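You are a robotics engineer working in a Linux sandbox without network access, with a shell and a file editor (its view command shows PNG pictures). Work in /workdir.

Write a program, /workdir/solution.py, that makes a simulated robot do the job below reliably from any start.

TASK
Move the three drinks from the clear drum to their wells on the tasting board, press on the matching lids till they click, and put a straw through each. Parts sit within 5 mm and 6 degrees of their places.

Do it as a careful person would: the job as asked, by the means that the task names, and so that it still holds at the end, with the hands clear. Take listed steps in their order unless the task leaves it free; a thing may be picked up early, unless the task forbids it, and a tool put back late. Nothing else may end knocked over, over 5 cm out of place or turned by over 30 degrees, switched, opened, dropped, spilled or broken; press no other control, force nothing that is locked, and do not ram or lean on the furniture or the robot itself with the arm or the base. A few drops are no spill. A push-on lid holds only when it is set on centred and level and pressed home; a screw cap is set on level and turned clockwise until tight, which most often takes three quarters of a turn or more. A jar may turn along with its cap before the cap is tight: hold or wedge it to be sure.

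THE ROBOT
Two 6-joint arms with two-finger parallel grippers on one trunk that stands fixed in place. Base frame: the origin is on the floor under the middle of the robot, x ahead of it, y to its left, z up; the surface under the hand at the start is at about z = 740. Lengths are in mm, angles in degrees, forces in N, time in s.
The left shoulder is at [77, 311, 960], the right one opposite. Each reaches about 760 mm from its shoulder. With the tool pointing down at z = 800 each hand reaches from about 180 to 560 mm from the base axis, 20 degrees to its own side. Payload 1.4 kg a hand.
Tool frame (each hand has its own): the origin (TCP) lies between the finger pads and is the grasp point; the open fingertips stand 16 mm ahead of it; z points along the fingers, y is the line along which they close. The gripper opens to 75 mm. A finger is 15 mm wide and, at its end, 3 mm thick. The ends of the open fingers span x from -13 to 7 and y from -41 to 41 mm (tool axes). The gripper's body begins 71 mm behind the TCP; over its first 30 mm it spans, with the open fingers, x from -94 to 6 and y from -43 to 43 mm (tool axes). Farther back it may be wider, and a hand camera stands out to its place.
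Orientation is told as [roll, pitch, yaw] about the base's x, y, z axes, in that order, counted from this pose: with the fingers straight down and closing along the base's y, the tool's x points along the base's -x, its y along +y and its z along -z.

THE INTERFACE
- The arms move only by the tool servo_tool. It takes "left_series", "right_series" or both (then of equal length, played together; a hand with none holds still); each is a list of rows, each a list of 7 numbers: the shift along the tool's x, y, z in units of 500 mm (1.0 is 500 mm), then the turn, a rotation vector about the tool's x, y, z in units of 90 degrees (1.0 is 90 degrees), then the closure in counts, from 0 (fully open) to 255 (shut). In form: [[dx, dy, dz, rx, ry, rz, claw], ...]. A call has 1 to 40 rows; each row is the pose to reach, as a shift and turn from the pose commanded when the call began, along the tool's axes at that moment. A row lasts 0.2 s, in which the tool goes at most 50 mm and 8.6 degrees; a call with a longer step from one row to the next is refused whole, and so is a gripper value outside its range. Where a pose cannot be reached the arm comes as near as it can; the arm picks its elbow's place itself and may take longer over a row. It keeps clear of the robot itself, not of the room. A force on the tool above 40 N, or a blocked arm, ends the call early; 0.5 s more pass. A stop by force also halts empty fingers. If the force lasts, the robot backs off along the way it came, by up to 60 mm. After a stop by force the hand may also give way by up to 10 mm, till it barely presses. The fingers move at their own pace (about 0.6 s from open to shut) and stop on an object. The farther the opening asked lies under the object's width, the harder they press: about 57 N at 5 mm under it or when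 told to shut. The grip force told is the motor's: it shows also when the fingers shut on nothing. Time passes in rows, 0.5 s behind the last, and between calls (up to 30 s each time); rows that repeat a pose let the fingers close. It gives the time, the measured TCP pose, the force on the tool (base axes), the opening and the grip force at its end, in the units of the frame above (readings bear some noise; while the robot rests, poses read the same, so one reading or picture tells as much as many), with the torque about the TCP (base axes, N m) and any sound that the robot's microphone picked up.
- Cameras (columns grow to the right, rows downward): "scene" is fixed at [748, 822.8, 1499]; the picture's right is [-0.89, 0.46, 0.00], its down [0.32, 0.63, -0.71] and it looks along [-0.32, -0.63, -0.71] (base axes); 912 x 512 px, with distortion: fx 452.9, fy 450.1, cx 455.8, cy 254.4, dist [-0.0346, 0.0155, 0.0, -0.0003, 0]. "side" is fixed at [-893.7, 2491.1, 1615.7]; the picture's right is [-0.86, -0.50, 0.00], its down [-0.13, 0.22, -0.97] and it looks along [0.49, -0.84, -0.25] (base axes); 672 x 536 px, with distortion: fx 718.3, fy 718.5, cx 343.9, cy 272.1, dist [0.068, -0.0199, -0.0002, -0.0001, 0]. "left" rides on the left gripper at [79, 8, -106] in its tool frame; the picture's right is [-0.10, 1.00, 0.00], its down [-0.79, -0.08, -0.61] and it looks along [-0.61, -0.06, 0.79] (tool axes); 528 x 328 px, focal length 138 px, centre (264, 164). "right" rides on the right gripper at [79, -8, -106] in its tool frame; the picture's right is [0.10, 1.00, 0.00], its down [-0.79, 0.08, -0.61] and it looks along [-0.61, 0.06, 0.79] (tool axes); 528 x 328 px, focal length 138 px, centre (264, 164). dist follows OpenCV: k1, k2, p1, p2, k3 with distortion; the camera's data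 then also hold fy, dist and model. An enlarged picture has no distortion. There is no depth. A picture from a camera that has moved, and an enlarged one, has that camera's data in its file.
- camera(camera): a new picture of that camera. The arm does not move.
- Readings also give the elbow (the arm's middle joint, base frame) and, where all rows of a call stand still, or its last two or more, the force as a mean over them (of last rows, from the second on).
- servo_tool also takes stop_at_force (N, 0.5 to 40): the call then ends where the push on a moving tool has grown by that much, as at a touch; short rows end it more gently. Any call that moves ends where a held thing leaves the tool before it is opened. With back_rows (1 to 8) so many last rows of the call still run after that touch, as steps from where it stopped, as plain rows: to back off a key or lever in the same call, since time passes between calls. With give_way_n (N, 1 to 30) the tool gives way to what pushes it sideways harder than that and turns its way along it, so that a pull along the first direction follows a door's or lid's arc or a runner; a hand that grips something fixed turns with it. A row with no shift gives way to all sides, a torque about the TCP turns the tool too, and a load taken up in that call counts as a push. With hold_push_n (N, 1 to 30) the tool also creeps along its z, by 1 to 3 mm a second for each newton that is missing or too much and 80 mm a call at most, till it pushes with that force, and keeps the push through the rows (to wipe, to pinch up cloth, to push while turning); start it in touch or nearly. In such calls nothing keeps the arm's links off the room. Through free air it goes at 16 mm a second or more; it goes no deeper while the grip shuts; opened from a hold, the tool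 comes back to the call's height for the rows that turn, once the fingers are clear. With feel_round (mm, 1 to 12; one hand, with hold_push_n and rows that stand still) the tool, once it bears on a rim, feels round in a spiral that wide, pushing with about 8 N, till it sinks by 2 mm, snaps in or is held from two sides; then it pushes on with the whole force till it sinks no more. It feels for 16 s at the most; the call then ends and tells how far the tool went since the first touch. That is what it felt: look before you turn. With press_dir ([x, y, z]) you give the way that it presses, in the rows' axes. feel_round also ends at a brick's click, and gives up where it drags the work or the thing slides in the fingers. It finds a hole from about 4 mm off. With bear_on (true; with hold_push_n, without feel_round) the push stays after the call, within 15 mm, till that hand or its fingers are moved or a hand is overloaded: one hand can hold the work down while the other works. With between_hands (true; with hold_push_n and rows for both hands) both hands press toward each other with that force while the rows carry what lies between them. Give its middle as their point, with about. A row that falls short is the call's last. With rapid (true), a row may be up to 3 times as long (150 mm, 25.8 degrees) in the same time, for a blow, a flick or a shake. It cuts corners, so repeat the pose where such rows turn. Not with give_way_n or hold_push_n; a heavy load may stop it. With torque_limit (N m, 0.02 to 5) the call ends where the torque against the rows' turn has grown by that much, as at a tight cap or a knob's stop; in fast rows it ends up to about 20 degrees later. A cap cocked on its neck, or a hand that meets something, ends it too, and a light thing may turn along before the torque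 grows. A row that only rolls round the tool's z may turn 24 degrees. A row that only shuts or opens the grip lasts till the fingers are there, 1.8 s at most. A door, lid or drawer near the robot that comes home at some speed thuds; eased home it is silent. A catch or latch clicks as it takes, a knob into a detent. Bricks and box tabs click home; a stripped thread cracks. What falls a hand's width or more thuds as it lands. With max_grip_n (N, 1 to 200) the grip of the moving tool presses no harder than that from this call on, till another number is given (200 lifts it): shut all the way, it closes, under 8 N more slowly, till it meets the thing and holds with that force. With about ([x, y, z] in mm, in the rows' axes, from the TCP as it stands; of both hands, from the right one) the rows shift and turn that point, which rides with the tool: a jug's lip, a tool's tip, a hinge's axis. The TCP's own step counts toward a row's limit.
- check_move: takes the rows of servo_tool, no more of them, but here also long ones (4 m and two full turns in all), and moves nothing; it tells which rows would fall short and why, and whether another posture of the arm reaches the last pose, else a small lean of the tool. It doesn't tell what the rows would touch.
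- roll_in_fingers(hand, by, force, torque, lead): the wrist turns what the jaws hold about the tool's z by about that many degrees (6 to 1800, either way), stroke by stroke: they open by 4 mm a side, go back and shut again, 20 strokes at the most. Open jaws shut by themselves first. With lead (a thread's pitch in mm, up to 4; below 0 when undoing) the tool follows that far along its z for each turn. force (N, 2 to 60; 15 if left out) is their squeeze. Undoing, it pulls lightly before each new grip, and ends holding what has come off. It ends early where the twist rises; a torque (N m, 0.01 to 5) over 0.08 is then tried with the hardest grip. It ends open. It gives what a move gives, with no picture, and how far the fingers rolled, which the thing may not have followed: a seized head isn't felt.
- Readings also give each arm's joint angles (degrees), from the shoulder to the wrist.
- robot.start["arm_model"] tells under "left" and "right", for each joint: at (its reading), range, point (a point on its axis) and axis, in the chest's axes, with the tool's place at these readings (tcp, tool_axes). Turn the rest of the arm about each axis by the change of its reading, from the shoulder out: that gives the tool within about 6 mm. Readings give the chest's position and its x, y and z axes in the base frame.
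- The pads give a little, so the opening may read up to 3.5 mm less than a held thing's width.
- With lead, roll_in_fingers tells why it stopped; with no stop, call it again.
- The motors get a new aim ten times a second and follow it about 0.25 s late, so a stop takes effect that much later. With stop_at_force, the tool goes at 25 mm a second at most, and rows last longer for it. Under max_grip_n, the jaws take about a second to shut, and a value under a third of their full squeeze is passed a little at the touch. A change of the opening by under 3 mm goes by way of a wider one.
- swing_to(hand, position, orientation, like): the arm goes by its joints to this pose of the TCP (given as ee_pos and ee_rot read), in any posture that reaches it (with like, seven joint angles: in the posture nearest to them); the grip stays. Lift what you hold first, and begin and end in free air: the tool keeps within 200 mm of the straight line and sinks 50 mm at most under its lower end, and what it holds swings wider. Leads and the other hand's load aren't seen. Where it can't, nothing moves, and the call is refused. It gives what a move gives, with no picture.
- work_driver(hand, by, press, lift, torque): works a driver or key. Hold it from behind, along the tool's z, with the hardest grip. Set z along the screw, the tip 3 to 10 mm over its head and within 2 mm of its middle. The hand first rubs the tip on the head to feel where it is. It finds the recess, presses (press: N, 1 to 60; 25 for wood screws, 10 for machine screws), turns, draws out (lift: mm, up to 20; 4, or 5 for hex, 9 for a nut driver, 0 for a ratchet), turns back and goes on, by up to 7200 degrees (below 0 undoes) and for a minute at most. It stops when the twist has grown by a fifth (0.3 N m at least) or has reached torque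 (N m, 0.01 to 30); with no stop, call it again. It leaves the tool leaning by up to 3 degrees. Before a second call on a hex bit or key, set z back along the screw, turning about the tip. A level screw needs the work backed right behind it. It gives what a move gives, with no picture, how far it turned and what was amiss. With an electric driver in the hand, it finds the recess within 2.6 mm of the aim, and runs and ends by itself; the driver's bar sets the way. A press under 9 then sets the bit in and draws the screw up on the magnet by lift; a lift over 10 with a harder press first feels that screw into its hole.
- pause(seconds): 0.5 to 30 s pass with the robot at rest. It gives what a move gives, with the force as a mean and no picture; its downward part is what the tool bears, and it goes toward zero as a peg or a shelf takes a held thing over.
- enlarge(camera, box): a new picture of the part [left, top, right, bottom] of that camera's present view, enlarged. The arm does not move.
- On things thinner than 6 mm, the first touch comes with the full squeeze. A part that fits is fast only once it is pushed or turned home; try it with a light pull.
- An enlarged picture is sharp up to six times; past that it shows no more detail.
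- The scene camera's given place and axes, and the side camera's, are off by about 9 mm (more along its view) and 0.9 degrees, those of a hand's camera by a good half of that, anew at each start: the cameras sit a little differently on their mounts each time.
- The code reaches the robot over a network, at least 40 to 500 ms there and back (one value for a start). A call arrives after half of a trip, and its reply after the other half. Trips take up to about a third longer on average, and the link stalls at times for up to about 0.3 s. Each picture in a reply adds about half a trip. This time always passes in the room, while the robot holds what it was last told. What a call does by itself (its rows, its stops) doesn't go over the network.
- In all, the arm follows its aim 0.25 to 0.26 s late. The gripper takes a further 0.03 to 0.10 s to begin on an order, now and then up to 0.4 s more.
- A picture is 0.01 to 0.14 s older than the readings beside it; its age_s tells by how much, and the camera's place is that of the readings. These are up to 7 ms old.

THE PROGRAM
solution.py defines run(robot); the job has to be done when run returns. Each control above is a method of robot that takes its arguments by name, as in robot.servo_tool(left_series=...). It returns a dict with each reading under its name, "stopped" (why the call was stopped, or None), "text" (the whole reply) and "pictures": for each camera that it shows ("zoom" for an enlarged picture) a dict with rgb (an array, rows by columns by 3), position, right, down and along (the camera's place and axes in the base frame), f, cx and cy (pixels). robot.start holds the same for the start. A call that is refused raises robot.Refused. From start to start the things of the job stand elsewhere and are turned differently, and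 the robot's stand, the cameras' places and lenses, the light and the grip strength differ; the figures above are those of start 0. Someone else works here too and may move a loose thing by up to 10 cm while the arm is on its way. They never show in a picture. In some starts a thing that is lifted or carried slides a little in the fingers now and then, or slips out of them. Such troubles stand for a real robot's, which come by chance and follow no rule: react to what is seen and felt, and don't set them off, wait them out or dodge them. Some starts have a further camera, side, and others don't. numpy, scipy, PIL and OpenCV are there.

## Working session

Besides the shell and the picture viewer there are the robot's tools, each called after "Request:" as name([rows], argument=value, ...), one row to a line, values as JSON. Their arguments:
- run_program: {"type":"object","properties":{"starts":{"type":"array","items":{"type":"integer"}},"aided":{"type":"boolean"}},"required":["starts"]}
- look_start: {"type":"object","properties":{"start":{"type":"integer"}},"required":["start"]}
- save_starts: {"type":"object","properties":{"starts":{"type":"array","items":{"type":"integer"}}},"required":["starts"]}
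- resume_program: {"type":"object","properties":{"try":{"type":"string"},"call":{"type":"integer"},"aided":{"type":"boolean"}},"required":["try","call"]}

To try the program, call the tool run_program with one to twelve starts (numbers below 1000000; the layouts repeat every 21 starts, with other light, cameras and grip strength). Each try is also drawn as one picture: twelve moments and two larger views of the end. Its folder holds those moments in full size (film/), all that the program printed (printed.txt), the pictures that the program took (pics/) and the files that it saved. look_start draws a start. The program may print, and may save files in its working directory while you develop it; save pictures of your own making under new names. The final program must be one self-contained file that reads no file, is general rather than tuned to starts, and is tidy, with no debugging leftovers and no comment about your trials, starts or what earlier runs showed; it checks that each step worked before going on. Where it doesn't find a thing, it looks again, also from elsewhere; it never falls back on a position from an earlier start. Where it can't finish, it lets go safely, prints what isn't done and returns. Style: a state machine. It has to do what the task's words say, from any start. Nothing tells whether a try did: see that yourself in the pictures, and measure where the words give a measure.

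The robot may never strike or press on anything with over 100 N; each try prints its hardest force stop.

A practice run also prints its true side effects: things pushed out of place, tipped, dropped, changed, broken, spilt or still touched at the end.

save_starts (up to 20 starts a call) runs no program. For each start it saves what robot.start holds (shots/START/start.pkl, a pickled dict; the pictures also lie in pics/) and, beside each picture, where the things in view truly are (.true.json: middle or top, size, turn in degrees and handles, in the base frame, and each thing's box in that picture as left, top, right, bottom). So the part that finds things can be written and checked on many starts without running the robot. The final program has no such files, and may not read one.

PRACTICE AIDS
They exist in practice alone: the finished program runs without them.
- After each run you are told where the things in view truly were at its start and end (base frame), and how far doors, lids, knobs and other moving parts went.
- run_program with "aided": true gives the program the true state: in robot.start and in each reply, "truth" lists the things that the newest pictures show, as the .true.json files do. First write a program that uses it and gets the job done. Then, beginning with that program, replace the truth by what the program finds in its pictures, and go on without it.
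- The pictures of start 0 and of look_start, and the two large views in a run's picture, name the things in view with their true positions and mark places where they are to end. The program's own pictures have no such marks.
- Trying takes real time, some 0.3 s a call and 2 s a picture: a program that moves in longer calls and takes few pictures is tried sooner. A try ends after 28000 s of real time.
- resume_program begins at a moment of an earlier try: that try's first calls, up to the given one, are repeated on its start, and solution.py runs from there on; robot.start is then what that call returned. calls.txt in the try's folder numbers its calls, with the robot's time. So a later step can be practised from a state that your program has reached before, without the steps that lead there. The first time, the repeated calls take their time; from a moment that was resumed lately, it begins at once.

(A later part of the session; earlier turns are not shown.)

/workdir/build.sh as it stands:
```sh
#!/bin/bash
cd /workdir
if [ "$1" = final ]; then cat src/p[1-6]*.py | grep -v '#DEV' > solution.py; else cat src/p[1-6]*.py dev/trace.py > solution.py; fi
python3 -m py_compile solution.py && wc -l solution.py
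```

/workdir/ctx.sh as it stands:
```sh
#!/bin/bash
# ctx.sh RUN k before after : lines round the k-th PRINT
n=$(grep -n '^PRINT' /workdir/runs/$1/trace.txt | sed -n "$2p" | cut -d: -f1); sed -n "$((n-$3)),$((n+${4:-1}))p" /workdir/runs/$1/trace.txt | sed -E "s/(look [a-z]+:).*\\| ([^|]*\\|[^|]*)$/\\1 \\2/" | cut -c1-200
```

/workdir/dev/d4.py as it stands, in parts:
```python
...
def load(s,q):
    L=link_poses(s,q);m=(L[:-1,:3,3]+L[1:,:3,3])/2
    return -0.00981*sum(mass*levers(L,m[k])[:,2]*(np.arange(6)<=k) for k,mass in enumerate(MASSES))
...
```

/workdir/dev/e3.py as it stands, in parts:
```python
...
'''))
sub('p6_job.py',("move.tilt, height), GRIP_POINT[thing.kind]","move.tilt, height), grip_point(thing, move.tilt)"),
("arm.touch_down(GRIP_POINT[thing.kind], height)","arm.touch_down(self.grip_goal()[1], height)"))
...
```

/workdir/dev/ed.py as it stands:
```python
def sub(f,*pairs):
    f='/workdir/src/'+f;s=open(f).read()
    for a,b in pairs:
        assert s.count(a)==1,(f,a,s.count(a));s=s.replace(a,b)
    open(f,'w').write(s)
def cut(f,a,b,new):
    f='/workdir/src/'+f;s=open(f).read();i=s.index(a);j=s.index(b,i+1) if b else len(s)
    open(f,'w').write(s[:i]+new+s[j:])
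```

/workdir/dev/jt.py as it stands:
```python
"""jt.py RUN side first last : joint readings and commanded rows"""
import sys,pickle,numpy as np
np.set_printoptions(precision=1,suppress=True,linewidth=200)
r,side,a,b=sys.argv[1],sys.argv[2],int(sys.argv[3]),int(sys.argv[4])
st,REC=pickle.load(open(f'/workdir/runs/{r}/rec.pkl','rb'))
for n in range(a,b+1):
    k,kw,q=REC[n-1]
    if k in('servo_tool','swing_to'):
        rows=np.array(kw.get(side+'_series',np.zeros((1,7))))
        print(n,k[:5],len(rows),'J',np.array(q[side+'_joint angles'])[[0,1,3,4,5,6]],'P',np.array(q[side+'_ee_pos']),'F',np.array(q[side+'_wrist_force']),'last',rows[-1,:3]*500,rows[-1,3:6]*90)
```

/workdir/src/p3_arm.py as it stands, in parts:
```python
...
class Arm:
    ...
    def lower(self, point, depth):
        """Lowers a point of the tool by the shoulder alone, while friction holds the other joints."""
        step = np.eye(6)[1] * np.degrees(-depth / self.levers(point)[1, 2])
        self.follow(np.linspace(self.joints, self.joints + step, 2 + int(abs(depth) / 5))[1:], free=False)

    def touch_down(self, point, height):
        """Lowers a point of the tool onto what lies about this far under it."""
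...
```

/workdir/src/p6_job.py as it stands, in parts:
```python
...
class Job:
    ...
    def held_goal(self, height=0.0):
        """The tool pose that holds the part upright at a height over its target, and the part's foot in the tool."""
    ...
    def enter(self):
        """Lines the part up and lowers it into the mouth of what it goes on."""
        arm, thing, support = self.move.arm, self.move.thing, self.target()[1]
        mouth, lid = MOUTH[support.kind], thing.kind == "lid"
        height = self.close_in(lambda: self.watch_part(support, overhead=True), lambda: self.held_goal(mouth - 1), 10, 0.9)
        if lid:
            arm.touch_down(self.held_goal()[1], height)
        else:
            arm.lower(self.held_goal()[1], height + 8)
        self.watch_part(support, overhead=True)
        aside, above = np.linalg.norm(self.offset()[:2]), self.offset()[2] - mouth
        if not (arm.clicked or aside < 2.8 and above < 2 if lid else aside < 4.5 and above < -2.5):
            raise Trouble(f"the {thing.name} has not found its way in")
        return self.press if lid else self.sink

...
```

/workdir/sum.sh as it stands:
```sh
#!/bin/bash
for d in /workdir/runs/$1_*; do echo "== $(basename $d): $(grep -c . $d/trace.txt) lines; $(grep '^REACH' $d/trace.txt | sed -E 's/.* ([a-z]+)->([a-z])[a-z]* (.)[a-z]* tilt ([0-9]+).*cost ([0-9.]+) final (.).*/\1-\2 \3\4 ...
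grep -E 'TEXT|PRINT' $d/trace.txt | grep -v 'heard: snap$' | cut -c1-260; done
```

```bash
cd /workdir && sed -n 136,160p runs/025_start3/trace.txt | cut -c1-150; python3 dev/jt.py 025_start3 left 144 168; python3 - <<'EOF'
import pickle
st=pickle.load(open('/workdir/shots/17/start.pkl','rb'))
print([(j['range']) for j in st['arm_model']['left']['joints']] if 'joints' in st['arm_model']['left'] else st['arm_model']['left'])
EOF
```

```text
GRASP call 144 t 197.8 
  145 look left: cola cup True 0.98 0.98 3 n113 err[-6.3  5.  -0.2] tilt 0.1/0 
  146 glide  grip-part [-1.5 -2.1 30.3] w 75.0
  147 look left: cola cup True 0.98 0.98 3 n113 err[-6.4  4.9 -0.3] tilt 0.1/0 
  148 glide  grip-part [ 0.4 -1.2 -0.1] w 75.0
  149 look left: cola cup True 0.98 0.98 0 n113 err[-6.4  5.  -0.2] tilt 0.1/0 
  157 poise False grip-part [0.2 0.1 1.2] w 75.0
  158 look left: cola cup True 0.99 0.98 0 n113 err[-6.4  5.1 -0.2] tilt 0.1/0 
  158 poise True grip-part [ 0.1 -0.1  0.8] w 75.0
  159 grip 0 grip-part [-0.   0.1  0.5] w 55.4
  160 glide  part-target [380.1 266.5  62.7] lean 0.7 w 55.4
  161 look left: cola cup True 0.98 0.99 0 n113 err[-6.1  5.5 -0.6] tilt 0.8/1 
BRING call 161 t 223.5 
  162 travel left [ 381.1 -174.2  876.4] part-target [ 1.6 -4.7 54.9] lean 1.2 w 55.4
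  164 look left:  (5 ok)
  164 look scene:  (4 ok)
PUT_ASIDE call 164 t 230.9 
  165 glide  part-target [ 0.2 -3.9 10.9] lean 0.7 w 55.4
  166 lower  part-target [-1.7 -1.3  1.1] lean 0.3 w 55.4
  167 lower  part-target [-2.3 -1.8  0.7] lean 0.3 w 55.4
LET_GO call 167 t 238.9 
  168 grip 75.0 grip-part [ 0.1 -0.3  1.2] w 75.0
  169 glide  grip-part [ 1.9 -0.4 50.3] w 75.0
CHECK call 169 t 243.4 
  170 look left: cola cup True 0.86 0.57 7 n112 err[-6.6  1.1 -1.9] tilt 4.5/0 
146 servo 6 J [13.3 74.4 39.9 -7.2 74.4 -3.8] P [764.6  91.2 873.7] F [-8.1  1.5 -0.4] last [1.5 3.4 0. ] [-0.4 -1.4 -0.1]
148 servo 9 J [ 13.2  78.   39.5 -10.4  74.3  -4.2] P [766.   90.8 844.1] F [ 6.1 -2.1 -0.8] last [28.7 -0.8  8. ] [ 0.  -0.  -0.1]
150 servo 3 J [13.3 78.  39.4 -9.6 74.5 -4.2] P [764.7  91.  841.6] F [ 3.2 -1.3 -1.3] last [-0.1 -0.8  1. ] [0.2 0.2 0.2]
151 servo 5 J [13.4 76.4 39.6 -9.7 74.4 -4.2] P [766.8  89.3 860.7] F [-1.6  1.2  1.5] last [ 2.8 -0.7 -0.4] [-0.   0.7 -0.2]
152 servo 5 J [ 13.2  76.7  41.2 -11.8  74.4  -3.9] P [766.1  91.5 851.3] F [ 7.3 -2.1  0. ] last [-2.8  2.  -0.6] [-0.2 -0.9 -0. ]
153 servo 5 J [ 13.1  76.7  41.2 -11.7  74.4  -4.1] P [766.4  92.7 851.1] F [-6.1  1.3  0.1] last [-0.  -0.1  0. ] [ 0. -0. -0.]
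154 servo 5 J [ 13.2  77.8  39.2 -10.9  74.4  -3.7] P [768.3  91.1 850.2] F [12.3 -3.1 -2.4] last [ 0.   0.3 -0.1] [-0. -0. -0.]
155 servo 5 J [ 13.2  76.9  40.6 -11.4  74.4  -3.8] P [766.6  91.3 852.6] F [ 0.5  0.  -0.6] last [-0.  -0.3  0.1] [0. 0. 0.]
156 servo 5 J [ 13.2  77.6  39.6 -10.8  74.4  -4.2] P [767.3  91.4 849.9] F [ 9.2 -2.6 -1.9] last [ 0.   0.1 -0. ] [-0.  0.  0.]
157 servo 5 J [ 13.1  77.6  40.1 -10.8  74.4  -4.2] P [766.   92.2 845.3] F [10.9 -3.  -1.8] last [-5.9 -0.4  0.3] [ 0.1 -0.4  0.4]
159 servo 8 J [ 13.1  77.6  40.2 -10.8  74.4  -4.2] P [766.   92.5 845.3] F [10.5 -3.  -0.7] last [ 4.6  0.5 -0.4] [-0.1  0.5 -0.2]
160 servo 11 J [13.1 73.4 38.  -5.2 74.4 -4.2] P [767.7  92.1 894.6] F [ 0.6  0.1 -0.9] last [-59.7   0.5 -13.3] [-0.1 -2.3  0.6]
162 servo 31 J [ 55.5  37.9 110.5 -42.8  88.8   1.1] P [ 385.7 -181.6  884.3] F [ 1.5 -2.  -1.5] last [  59.7 -427.9 -188.8] [26.4  0.3  4.5]
165 servo 11 J [ 55.6  44.3 111.6 -50.3  89.    1. ] P [ 383.6 -180.2  842.9] F [ 0.4 -0.8 -2.3] last [40.5  1.1  7.2] [-0.1  0.1  0.1]
166 servo 7 J [ 55.6  45.4 111.5 -50.4  88.9   1. ] P [ 382.5 -178.4  832.6] F [ 0.2  0.  -2. ] last [10.5 -2.   1.4] [ 0.4  0.9 -0. ]
167 servo 6 J [ 55.7  45.5 111.5 -50.5  88.9   1. ] P [ 382.  -178.9  832.5] F [-0.1  0.  -0.5] last [ 0.1 -0.1  0.3] [ 0.1 -0.1 -0. ]
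168 servo 4 J [ 55.7  45.5 111.5 -50.4  88.9   1.1] P [ 381.5 -179.2  832. ] F [-1.4  0.7  0.2] last [ 8.5 -0.7 -2.2] [ 0.1  1.8 -0. ]
{'at': [-8.73, 8.31, 0.0, 100.63, 72.94, 90.88, -8.05], 'range': [[-148.0, 173.0], [-88.0, 118.0], [0.0, 0.0], [2.0, 175.0], [-88.0, 88.0], [2.0, 178.0], [-118.0, 118.0]], 'point': [[60.0, 300.0, -40.9], [79.8, 303.0, 0.0], [79.8, 303.0, 0.0], [117.5, 308.8, 261.2], [365.8, 347.0, 238.5], [402.4, 352.6, 163.2], [362.2, 347.0, 129.2]], 'axis': [[0.0, 0.0, -1.0], [-0.1518, 0.9884, 0.0], [0.0, 0.0, 0.0], [-0.1518, 0.9884, 0.0], [-0.1518, 0.9884, 0.0], [0.9879, 0.1518, -0.0328], [0.0348, -0.0102, 0.9993]], 'slides': [False, False, False, False, False, False, False], 'tcp': [313.6, 347.8, -0.2], 'tool_axes': [[-0.9993, -0.0119, 0.0346], [-0.0115, 0.9999, 0.0106], [-0.0348, 0.0102, -0.9993]]}
```

```bash
cd /workdir && ./build.sh && cat > dev/ok.py <<'EOF'
"""ok.py NNN: judge the end state from the last truth in the record"""
import sys,glob,os
print(os.listdir(sorted(glob.glob(f'/workdir/runs/{sys.argv[1]}_*'))[0]))
EOF
python3 dev/ok.py 025; du -sh runs; df -h /workdir | tail -1
```

```text
1588 solution.py
['film', 'calls.txt', 'solution.py', 'fits.pkl', 'trace.txt', 'rec.pkl', 'printed.txt', 'pics', 'film.png']
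5.3G	runs
/dev/vda        252G  7.0G   75G   9% /
```

Request:
run_program(starts=[55,56,57,58,59,60,61,62,67,73], aided=true)

```text
start 55: the program ran to its end; ended at 683 s after 485 calls; force stops 0; side effects: none; picture: runs/026_start55/film.png
truly, at the start (base frame, mm): tasting board middle [560.0, 191.0, 755.0], turned -12.0 degrees; cola taster cup middle [369.0, 225.0, 783.0], turned 88.0 degrees; black steel straw middle [530.0, -135.0, 816.0], turned -90.0 degrees; orange taster cup middle [471.0, 469.0, 797.0], turned -90.0 degrees; black steel straw middle [530.0, -180.0, 816.0], turned -90.0 degrees; lime taster cup middle [356.0, 448.0, 783.0], turned -158.0 degrees; black steel straw middle [530.0, -225.0, 816.0], turned -90.0 degrees; red taster lid middle [565.0, -16.0, 750.0], turned -98.0 degrees; orange taster lid middle [450.0, -296.0, 750.0], turned -62.0 degrees; green taster lid middle [454.0, 24.0, 750.0], turned -111.0 degrees
truly, at the end (base frame, mm): tasting board middle [560.0, 191.0, 755.0], turned -12.0 degrees; cola taster cup middle [479.0, 217.0, 791.0], turned 143.0 degrees; black steel straw middle [646.0, 182.0, 822.0], turned -32.0 degrees; orange taster cup middle [562.0, 199.0, 791.0], turned -150.0 degrees; black steel straw middle [563.0, 199.0, 822.0], turned -56.0 degrees; lime taster cup middle [645.0, 182.0, 791.0], turned -154.0 degrees; black steel straw middle [480.0, 216.0, 822.0], turned -49.0 degrees; red taster lid middle [479.0, 217.0, 839.0], turned -76.0 degrees; orange taster lid middle [562.0, 199.0, 839.0], turned 9.0 degrees; green taster lid middle [645.0, 182.0, 839.0], turned -94.0 degrees
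Done: three drinks in their wells, with lids and straws.

start 56: the program ran to its end; ended at 552 s after 427 calls; force stops 0; side effects: none; picture: runs/026_start56/film.png
truly, at the start (base frame, mm): tasting board middle [472.0, 183.0, 755.0], turned 0.0 degrees; cola taster cup middle [367.0, 295.0, 783.0], turned -29.0 degrees; black steel straw middle [480.0, -85.0, 816.0], turned -90.0 degrees; orange taster cup middle [526.0, 450.0, 797.0], turned -86.0 degrees; black steel straw middle [480.0, -130.0, 816.0], turned -90.0 degrees; lime taster cup middle [558.0, 302.0, 783.0], turned 43.0 degrees; black steel straw middle [480.0, -175.0, 816.0], turned -90.0 degrees; red taster lid middle [562.0, -120.0, 750.0], turned 67.0 degrees; orange taster lid middle [546.0, 24.0, 750.0], turned 154.0 degrees; green taster lid middle [427.0, 68.0, 750.0], turned -102.0 degrees
truly, at the end (base frame, mm): tasting board middle [472.0, 183.0, 755.0], turned 0.0 degrees; cola taster cup middle [388.0, 191.0, 791.0], turned -60.0 degrees; black steel straw middle [557.0, 191.0, 822.0], turned -59.0 degrees; orange taster cup middle [471.0, 193.0, 791.0], turned -107.0 degrees; black steel straw middle [472.0, 192.0, 822.0], turned -59.0 degrees; lime taster cup middle [556.0, 191.0, 791.0], turned 69.0 degrees; black steel straw middle [389.0, 191.0, 822.0], turned -59.0 degrees; red taster lid middle [388.0, 191.0, 839.0], turned 51.0 degrees; orange taster lid middle [471.0, 193.0, 839.0], turned 168.0 degrees; green taster lid middle [556.0, 191.0, 839.0], turned -81.0 degrees
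Done: three drinks in their wells, with lids and straws.

start 57: the program ran to its end; ended at 604 s after 436 calls; force stops 0; side effects: none; picture: runs/026_start57/film.png
truly, at the start (base frame, mm): tasting board middle [354.0, 67.0, 755.0], turned 90.0 degrees; cola taster cup middle [241.0, 212.0, 783.0], turned -67.0 degrees; black steel straw middle [380.0, -135.0, 816.0], turned -90.0 degrees; orange taster cup middle [384.0, 348.0, 797.0], turned 99.0 degrees; black steel straw middle [380.0, -180.0, 816.0], turned -90.0 degrees; lime taster cup middle [301.0, 402.0, 797.0], turned -176.0 degrees; black steel straw middle [380.0, -225.0, 816.0], turned -90.0 degrees; red taster lid middle [242.0, -44.0, 750.0], turned -156.0 degrees; orange taster lid middle [470.0, -147.0, 750.0], turned 98.0 degrees; green taster lid middle [356.0, -312.0, 750.0], turned -136.0 degrees; tasting leaflet middle [571.0, 139.0, 873.0], turned -101.0 degrees
truly, at the end (base frame, mm): tasting board middle [354.0, 67.0, 755.0], turned 90.0 degrees; cola taster cup middle [345.0, -19.0, 791.0], turned -63.0 degrees; black steel straw middle [345.0, 150.0, 822.0], turned -68.0 degrees; orange taster cup middle [344.0, 67.0, 791.0], turned 101.0 degrees; black steel straw middle [345.0, -19.0, 822.0], turned -64.0 degrees; lime taster cup middle [345.0, 151.0, 791.0], turned 131.0 degrees; black steel straw middle [345.0, 67.0, 822.0], turned -50.0 degrees; red taster lid middle [345.0, -19.0, 839.0], turned 169.0 degrees; orange taster lid middle [344.0, 67.0, 839.0], turned 91.0 degrees; green taster lid middle [345.0, 151.0, 839.0], turned -75.0 degrees; tasting leaflet middle [571.0, 139.0, 873.0], turned -101.0 degrees
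Done: three drinks in their wells, with lids and straws.

start 58: the program ran to its end; ended at 576 s after 420 calls; force stops 0; side effects: none; picture: runs/026_start58/film.png
truly, at the start (base frame, mm): tasting board middle [313.0, 112.0, 755.0], turned -168.0 degrees; cola taster cup middle [358.0, 254.0, 797.0], turned 95.0 degrees; black steel straw middle [380.0, -185.0, 816.0], turned -90.0 degrees; orange taster cup middle [425.0, 372.0, 797.0], turned 74.0 degrees; black steel straw middle [380.0, -230.0, 816.0], turned -90.0 degrees; lime taster cup middle [255.0, 316.0, 797.0], turned 145.0 degrees; black steel straw middle [380.0, -275.0, 816.0], turned -90.0 degrees; red taster lid middle [283.0, -345.0, 750.0], turned -57.0 degrees; orange taster lid middle [391.0, -31.0, 750.0], turned 150.0 degrees; green taster lid middle [245.0, -110.0, 750.0], turned 166.0 degrees; tasting leaflet middle [611.0, 56.0, 873.0], turned -96.0 degrees
truly, at the end (base frame, mm): tasting board middle [313.0, 112.0, 755.0], turned -168.0 degrees; cola taster cup middle [398.0, 122.0, 791.0], turned 140.0 degrees; black steel straw middle [233.0, 87.0, 822.0], turned -42.0 degrees; orange taster cup middle [315.0, 102.0, 791.0], turned 12.0 degrees; black steel straw middle [314.0, 103.0, 822.0], turned -44.0 degrees; lime taster cup middle [233.0, 86.0, 791.0], turned 124.0 degrees; black steel straw middle [398.0, 123.0, 822.0], turned -43.0 degrees; red taster lid middle [398.0, 122.0, 839.0], turned 59.0 degrees; orange taster lid middle [315.0, 102.0, 839.0], turned 169.0 degrees; green taster lid middle [233.0, 86.0, 839.0], turned -169.0 degrees
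Done: three drinks in their wells, with lids and straws.

start 59: the program ran to its end; ended at 417 s after 311 calls; force stops 0; side effects: none; picture: runs/026_start59/film.png
truly, at the start (base frame, mm): tasting board middle [550.0, -225.0, 755.0], turned -131.0 degrees; cola taster cup middle [557.0, 4.0, 783.0], turned -120.0 degrees; black steel straw middle [385.0, -364.0, 816.0], turned -135.0 degrees; orange taster cup middle [744.0, -44.0, 797.0], turned 135.0 degrees; black steel straw middle [354.0, -396.0, 816.0], turned -135.0 degrees; lime taster cup middle [701.0, 38.0, 797.0], turned -138.0 degrees; black steel straw middle [322.0, -428.0, 816.0], turned -135.0 degrees; red taster lid middle [444.0, -448.0, 750.0], turned -71.0 degrees; orange taster lid middle [452.0, -94.0, 750.0], turned 142.0 degrees; green taster lid middle [226.0, -389.0, 750.0], turned -109.0 degrees; tasting leaflet middle [727.0, -392.0, 873.0], turned -133.0 degrees
truly, at the end (base frame, mm): tasting board middle [550.0, -225.0, 755.0], turned -131.0 degrees; cola taster cup middle [613.0, -165.0, 791.0], turned -138.0 degrees; black steel straw middle [385.0, -364.0, 816.0], turned -135.0 degrees; orange taster cup middle [744.0, -44.0, 797.0], turned 135.0 degrees; black steel straw middle [499.0, -295.0, 822.0], turned -115.0 degrees; lime taster cup middle [499.0, -295.0, 791.0], turned -170.0 degrees; black steel straw middle [612.0, -165.0, 822.0], turned -94.0 degrees; red taster lid middle [613.0, -165.0, 839.0], turned -62.0 degrees; orange taster lid middle [452.0, -94.0, 750.0], turned 142.0 degrees; green taster lid middle [499.0, -295.0, 839.0], turned -26.0 degrees
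Not done: the orange drink's cup, the orange drink's lid, the orange drink's straw.

start 60: the program ran to its end; ended at 546 s after 412 calls; force stops 0; side effects: none; picture: runs/026_start60/film.png
truly, at the start (base frame, mm): tasting board middle [523.0, 62.0, 755.0], turned -118.0 degrees; cola taster cup middle [358.0, 220.0, 783.0], turned -60.0 degrees; black steel straw middle [480.0, -135.0, 816.0], turned -90.0 degrees; orange taster cup middle [455.0, 391.0, 797.0], turned -110.0 degrees; black steel straw middle [480.0, -180.0, 816.0], turned -90.0 degrees; lime taster cup middle [574.0, 273.0, 783.0], turned 99.0 degrees; black steel straw middle [480.0, -225.0, 816.0], turned -90.0 degrees; red taster lid middle [566.0, -229.0, 750.0], turned -10.0 degrees; orange taster lid middle [310.0, -26.0, 750.0], turned -127.0 degrees; green taster lid middle [373.0, -146.0, 750.0], turned 126.0 degrees
truly, at the end (base frame, mm): tasting board middle [523.0, 62.0, 755.0], turned -118.0 degrees; cola taster cup middle [570.0, 135.0, 791.0], turned -62.0 degrees; black steel straw middle [570.0, 135.0, 822.0], turned -62.0 degrees; orange taster cup middle [529.0, 58.0, 791.0], turned -151.0 degrees; black steel straw middle [491.0, -15.0, 822.0], turned -72.0 degrees; lime taster cup middle [491.0, -16.0, 791.0], turned 78.0 degrees; black steel straw middle [529.0, 58.0, 822.0], turned -63.0 degrees; red taster lid middle [570.0, 135.0, 839.0], turned -50.0 degrees; orange taster lid middle [529.0, 58.0, 839.0], turned -109.0 degrees; green taster lid middle [491.0, -16.0, 839.0], turned 133.0 degrees
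enter: the cola cup has not found its way in
Done: three drinks in their wells, with lids and straws.

start 61: the program ran to its end; ended at 650 s after 402 calls; force stops 0; side effects: none; picture: runs/026_start61/film.png
truly, at the start (base frame, mm): tasting board middle [527.0, 88.0, 755.0], turned 85.0 degrees; cola taster cup middle [459.0, 430.0, 797.0], turned -118.0 degrees; black steel straw middle [480.0, -135.0, 816.0], turned -90.0 degrees; orange taster cup middle [341.0, 250.0, 783.0], turned -24.0 degrees; black steel straw middle [480.0, -180.0, 816.0], turned -90.0 degrees; lime taster cup middle [352.0, 396.0, 797.0], turned 145.0 degrees; black steel straw middle [480.0, -225.0, 816.0], turned -90.0 degrees; red taster lid middle [376.0, -153.0, 750.0], turned -136.0 degrees; orange taster lid middle [342.0, 58.0, 750.0], turned -33.0 degrees; green taster lid middle [432.0, -318.0, 750.0], turned 167.0 degrees
truly, at the end (base frame, mm): tasting board middle [527.0, 88.0, 755.0], turned 84.0 degrees; cola taster cup middle [509.0, 4.0, 791.0], turned 174.0 degrees; black steel straw middle [527.0, 173.0, 822.0], turned -59.0 degrees; orange taster cup middle [518.0, 88.0, 791.0], turned -65.0 degrees; black steel straw middle [519.0, 88.0, 822.0], turned -69.0 degrees; lime taster cup middle [527.0, 173.0, 791.0], turned 105.0 degrees; black steel straw middle [510.0, 4.0, 822.0], turned -66.0 degrees; red taster lid middle [509.0, 4.0, 839.0], turned -114.0 degrees; orange taster lid middle [518.0, 88.0, 839.0], turned -16.0 degrees; green taster lid middle [527.0, 173.0, 839.0], turned -145.0 degrees
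Done: three drinks in their wells, with lids and straws.

start 62: the program ran to its end; ended at 632 s after 447 calls; force stops 0; side effects: none; picture: runs/026_start62/film.png
truly, at the start (base frame, mm): tasting board middle [476.0, 152.0, 755.0], turned 178.0 degrees; cola taster cup middle [297.0, 285.0, 783.0], turned -14.0 degrees; black steel straw middle [480.0, -85.0, 816.0], turned -90.0 degrees; orange taster cup middle [521.0, 569.0, 784.0], turned 140.0 degrees; black steel straw middle [480.0, -130.0, 816.0], turned -90.0 degrees; lime taster cup middle [380.0, 466.0, 797.0], turned 101.0 degrees; black steel straw middle [480.0, -175.0, 816.0], turned -90.0 degrees; red taster lid middle [398.0, -215.0, 750.0], turned -114.0 degrees; orange taster lid middle [542.0, -87.0, 750.0], turned 170.0 degrees; green taster lid middle [370.0, -13.0, 750.0], turned 17.0 degrees
truly, at the end (base frame, mm): tasting board middle [476.0, 152.0, 755.0], turned 178.0 degrees; cola taster cup middle [560.0, 142.0, 791.0], turned -14.0 degrees; black steel straw middle [560.0, 142.0, 822.0], turned -65.0 degrees; orange taster cup middle [476.0, 144.0, 791.0], turned 63.0 degrees; black steel straw middle [476.0, 145.0, 822.0], turned -65.0 degrees; lime taster cup middle [391.0, 146.0, 791.0], turned 48.0 degrees; black steel straw middle [391.0, 147.0, 822.0], turned -53.0 degrees; red taster lid middle [560.0, 142.0, 839.0], turned -63.0 degrees; orange taster lid middle [476.0, 144.0, 839.0], turned -92.0 degrees; green taster lid middle [391.0, 146.0, 839.0], turned 37.0 degrees
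Done: three drinks in their wells, with lids and straws.

start 67: the program ran to its end; ended at 650 s after 436 calls; force stops 0; side effects: none; picture: runs/026_start67/film.png
truly, at the start (base frame, mm): tasting board middle [456.0, 164.0, 755.0], turned -109.0 degrees; cola taster cup middle [428.0, 497.0, 797.0], turned 122.0 degrees; black steel straw middle [530.0, -85.0, 816.0], turned -90.0 degrees; orange taster cup middle [538.0, 431.0, 797.0], turned 57.0 degrees; black steel straw middle [530.0, -130.0, 816.0], turned -90.0 degrees; lime taster cup middle [623.0, 238.0, 783.0], turned -94.0 degrees; black steel straw middle [530.0, -175.0, 816.0], turned -90.0 degrees; red taster lid middle [474.0, -214.0, 750.0], turned -92.0 degrees; orange taster lid middle [381.0, -231.0, 750.0], turned 38.0 degrees; green taster lid middle [435.0, -117.0, 750.0], turned -88.0 degrees
truly, at the end (base frame, mm): tasting board middle [456.0, 164.0, 755.0], turned -109.0 degrees; cola taster cup middle [491.0, 241.0, 791.0], turned 100.0 degrees; black steel straw middle [491.0, 240.0, 822.0], turned -55.0 degrees; orange taster cup middle [464.0, 162.0, 791.0], turned -18.0 degrees; black steel straw middle [464.0, 161.0, 822.0], turned -66.0 degrees; lime taster cup middle [437.0, 82.0, 791.0], turned -145.0 degrees; black steel straw middle [438.0, 82.0, 822.0], turned -59.0 degrees; red taster lid middle [491.0, 241.0, 839.0], turned -60.0 degrees; orange taster lid middle [464.0, 162.0, 839.0], turned 90.0 degrees; green taster lid middle [437.0, 82.0, 839.0], turned -81.0 degrees
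Done: three drinks in their wells, with lids and straws.

start 73: the program ran to its end; ended at 521 s after 404 calls; force stops 0; side effects: none; picture: runs/026_start73/film.png
truly, at the start (base frame, mm): tasting board middle [370.0, 31.0, 755.0], turned 179.0 degrees; cola taster cup middle [211.0, 248.0, 783.0], turned -43.0 degrees; black steel straw middle [380.0, -135.0, 816.0], turned -90.0 degrees; orange taster cup middle [477.0, 292.0, 783.0], turned -39.0 degrees; black steel straw middle [380.0, -180.0, 816.0], turned -90.0 degrees; lime taster cup middle [337.0, 449.0, 797.0], turned -40.0 degrees; black steel straw middle [380.0, -225.0, 816.0], turned -90.0 degrees; red taster lid middle [297.0, -368.0, 750.0], turned -34.0 degrees; orange taster lid middle [279.0, -130.0, 750.0], turned 27.0 degrees; green taster lid middle [451.0, -178.0, 750.0], turned -93.0 degrees
truly, at the end (base frame, mm): tasting board middle [370.0, 31.0, 755.0], turned 179.0 degrees; cola taster cup middle [454.0, 19.0, 791.0], turned -99.0 degrees; black steel straw middle [454.0, 20.0, 822.0], turned -75.0 degrees; orange taster cup middle [369.0, 22.0, 791.0], turned -41.0 degrees; black steel straw middle [284.0, 22.0, 822.0], turned -54.0 degrees; lime taster cup middle [284.0, 23.0, 791.0], turned -133.0 degrees; black steel straw middle [369.0, 23.0, 822.0], turned -57.0 degrees; red taster lid middle [454.0, 19.0, 839.0], turned 49.0 degrees; orange taster lid middle [369.0, 22.0, 839.0], turned 35.0 degrees; green taster lid middle [284.0, 23.0, 839.0], turned -93.0 degrees
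Done: three drinks in their wells, with lids and straws.
```

```bash
cd /workdir && ./sum.sh 026 | grep -v Done; grep -A1 'SLID?' runs/026_*/trace.txt | cut -c10- | sed -E 's/(look [a-z]+:).*\| /\1 /' | grep -v '^$' | sed 's/.trace.txt//' | head -40; ./ctx.sh 026_start60 1 10 3
```

```text
== 026_start55: 524 lines; cg l42 1.4|co l24 0.2|cr l30 1.4|lg l42 2.2|lg l42 2.1|lo r24 6.4*|lo l24 1.0|lr l36 1.9|sg l54 1.9|so l60 2.0|sr r66 2.1|
== 026_start56: 482 lines; cg l24 0.8|co l42 1.3|cr l24 0.1|lg l24 1.3|lo l24 1.4|lr r42 4.5|sg l36 0.8|so l42 1.2|sr l54 1.5|
== 026_start57: 470 lines; cg l24 0.0|co l24 1.1|cr l18 0.6|lg r30 1.5|lo r24 1.9|lr r24 1.4|sg l30 0.4|so r24 0.0|sr r24 0.0|
== 026_start58: 477 lines; cr l42 2.7|co l36 4.8|cg l24 0.6|lr r24 2.3|lo r24 1.2|lg l24 1.5|sr r36 0.8|so r24 0.1|sg r24 0.0|
== 026_start59: 326 lines; cr r36 0.6|cg l72 2.7|lr r30 2.2|lg r12 2.7|sr r42 1.2|sg r24 0.1|
PRINT Not done: the orange drink's cup, the orange drink's lid, the orange drink's straw.
== 026_start60: 498 lines; cr l24 0.1|co l24 0.5|cg l24 1.2|lr r48 7.4|lo l24 1.3|lo l24 1.2|lg r24 1.2|sr l48 1.2|so r48 1.3|sg r36 0.6|
PRINT enter: the cola cup has not found its way in
== 026_start61: 478 lines; cg l24 0.0|co l24 0.3|cr l24 0.1|lg r48 3.8|lo l24 1.2|lr l24 1.2|sg l42 1.0|so l48 1.4|sr r42 0.9|
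== 026_start62: 498 lines; cr l24 0.1|co l18 5.0|cg l24 0.0|lr l42 2.2|lg l24 1.2|lo r18 10.5*|lo l24 1.1|sr l36 0.8|so l42 1.1|sg r42 0.9|
== 026_start67: 469 lines; cr l24 0.1|co l24 0.6|cg l30 0.6|lr l48 4.6|lo l42 2.2|lg r24 1.3|sr l42 1.1|so l48 1.4|sg r36 0.7|
== 026_start73: 462 lines; cr l12 1.6|co l18 1.1|cg l24 0.3|lr r24 1.5|lo l24 1.3|lg r0 3.0|sr l30 0.4|so r24 0.0|sg r24 0.0|
start55:   SLID? 45 lime cup 0.65 -> 0.71
start55-  45 look scene: lime cup True 0.73 0.65 2 n31 err[-2.4  2.3  0.7] tilt 0.4/0 
start55:   SLID? 286 orange lid 0.80 -> 0.90
start55-  286 look scene: orange lid True 0.62 0.80 0 n30 err[-2.5 -2.1 -0.1] tilt 0.6/1 
start56:   SLID? 222 orange lid 0.79 -> 0.93
start56-  222 look scene: orange lid True 0.71 0.79 2 n28 err[-4.6  2.4 -1.1] tilt 1.0/1 
start56:   SLID? 268 red lid 0.83 -> 0.92
start56-  268 look scene: red lid True 0.98 0.83 2 n78 err[-4.7  3.3 -0.5] tilt 1.1/1 
start57:   SLID? 45 lime cup 0.62 -> 0.76
start57-  45 look scene: lime cup True 0.72 0.62 5 n50 err[-10.2  -1.    1.2] tilt 0.9/1 
start58:   SLID? 79 orange cup 0.81 -> 0.86
start58-  79 look scene: orange cup True 0.31 0.81 0 n36 err[-4.8  2.5  0.8] tilt 1.1/1 
start58:   SLID? 265 green lid 0.77 -> 0.87
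start58-  265 look scene: green lid True 0.96 0.77 1 n53 err[-8.2  2.9 -0.1] tilt 1.9/2 
start60:   SLID? 136 lime cup 0.71 -> 0.83
start60-  136 look scene: lime cup True 0.80 0.71 0 n42 err[-9.3 -4.3  0.1] tilt 0.4/0 
start60:   SLID? 141 lime cup 0.74 -> 0.86
start60-  141 look scene: lime cup True 0.77 0.74 0 n43 err[-9.2 -3.9 -0.1] tilt 1.1/1 
start60:   SLID? 227 orange lid 0.83 -> 0.90
start60-  227 look scene: orange lid True 0.86 0.83 1 n30 err[-11.8  -3.3  -0.2] tilt 0.3/1 
start61:   SLID? 41 lime cup 0.66 -> 0.77
start61-  41 look left: lime cup True 0.61 0.66 28 n108 err[-8.   2.  -0.9] tilt 0.6/2 
start61:   SLID? 42 lime cup 0.81 -> 0.88
start61-  42 look scene: lime cup True 0.71 0.81 22 n67 err[-9.2  1.9  0.1] tilt 0.9/2 
ENTER call 32 t 56.5 
  33 look left: board True 0.88 0.92 1 n315 err[-8.  -3.7  0.4] tilt 0.2/0 | cola cup True 0.72 0.84 0 n109 err[-7.2 -3.5 -0.5] tilt 0.4/0 
  34 look scene: board True 0.86 0.88 2 n165 err[-7.9 -3.8  0.4] tilt 0.2/0 | cola cup True 0.86 0.91 1 n66 err[-7.2 -3.6 -0.7] tilt 0.4/0 
  40 poise False part-target [ 4.1 -0.9 32.1] lean 1.3 w 54.9
  41 look left: board True 0.87 0.92 0 n315 err[-7.9 -3.8  0.3] tilt 0.2/0 | cola cup True 0.68 0.83 0 n109 err[-7.5 -4.  -0.5] tilt 1.3/1 
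  42 look scene: board True 0.85 0.87 0 n165 err[-7.8 -3.8  0.3] tilt 0.2/0 | cola cup True 0.78 0.82 0 n66 err[-7.5 -4.1 -0.6] tilt 1.2/1 
  42 poise True part-target [ 3.7 -0.9 32.1] lean 1.2 w 54.9
  43 lower  part-target [-0.9  0.9 19.2] lean 0.5 w 54.9
  44 look left: board True 0.85 0.92 4 n313 err[-7.9 -3.7  0.3] tilt 0.2/0 | cola cup True 0.66 0.87 0 n109 err[-7.8 -3.8  0. ] tilt 0.5/1 
  45 look scene: board True 0.85 0.86 0 n147 err[-7.9 -3.7  0.3] tilt 0.2/0 | cola cup True 0.73 0.79 0 n66 err[-7.8 -3.8 -0. ] tilt 0.5/1 
PRINT enter: the cola cup has not found its way in
   trouble pics 46 47
RECOVER call 47 t 70.1 
  48 glide  part-target [ 0.6  0.3 48.8] lean 0.5 w 54.9
```

```bash
cd /workdir/dev && cat > e4.py <<'EOF'
from ed import *
sub('p6_job.py',("""        if lid:
            arm.touch_down(self.held_goal()[1], height)
        else:
            arm.lower(self.held_goal()[1], height + 8)
""","""        arm.touch_down(self.held_goal()[1], height if lid else height + 5)
"""))
EOF
python3 e4.py && cd .. && ./build.sh; grep -l "left the tool" runs/*/trace.txt runs/*/printed.txt runs/*/calls.txt 2>/dev/null | head
```

```text
1585 solution.py
runs/022_start7/trace.txt
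runs/022_start7/printed.txt
```

```bash
cd /workdir && n=$(grep -n "left the tool" runs/022_start7/trace.txt | head -1 | cut -d: -f1); sed -n "$((n-14)),$((n+8))p" runs/022_start7/trace.txt | sed -E 's/(look [a-z]+:).*\| /\1 /' | cut -c1-200
```

```text
  273 look right: orange cup False 0.16 0.50 2 n117 (3 ok)
  273 look scene:  (4 ok)
GRASP call 273 t 442.9 
  274 look right: green lid True 0.82 0.78 0 n93 err[-5.4  0.7 -0.4] tilt 0.2/0 
  275 glide  grip-part [-2.4 -1.1 13.7] w 49.9
  276 look right: green lid True 0.81 0.79 1 n95 err[-5.5  0.7 -0.4] tilt 0.2/0 
  277 glide  grip-part [-1.2  0.1  6.3] w 49.9
  278 look right: green lid True 0.79 0.77 11 n88 err[-5.5  0.9 -0.4] tilt 0.2/0 
  280 poise False grip-part [1.5 1.1 6.4] w 49.9
  281 look right: green lid True 0.80 0.78 7 n92 err[-5.5  0.7 -0.4] tilt 0.2/0 
  281 poise True grip-part [1.5 1.9 6.8] w 49.9
  282 lower  grip-part [0.5 1.2 0.2] w 49.9
  283 look right: green lid True 0.78 0.77 0 n87 err[-5.4  0.7 -0.4] tilt 0.2/0 
  284 grip 0 grip-part [1.  0.9 1. ] w 32.0
   TEXT 285 stopped in row 8 (right hand): the held thing left the tool; the commanded pose is now the measured one
PRINT grasp: the right arm stopped: stopped in row 8 (right hand): the held thing left the tool; the commanded pose is now the measured one
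   trouble pics 286 287
RECOVER call 287 t 458.6 
  288 grip 50.0 part-target [ 1.3  0.8 29.3] lean 0.3 w 49.6
  289 travel right [ 240.  -290.  1051.3] part-target [-190.4 -246.7  195.6] lean 1.3 w 49.6
SURVEY call 289 t 465.1 
  293 travel left [ 370.8  128.5 1056.6]  w 74.6
  295 travel left [ 240.3  287.2 1051.3]  w 74.6
```

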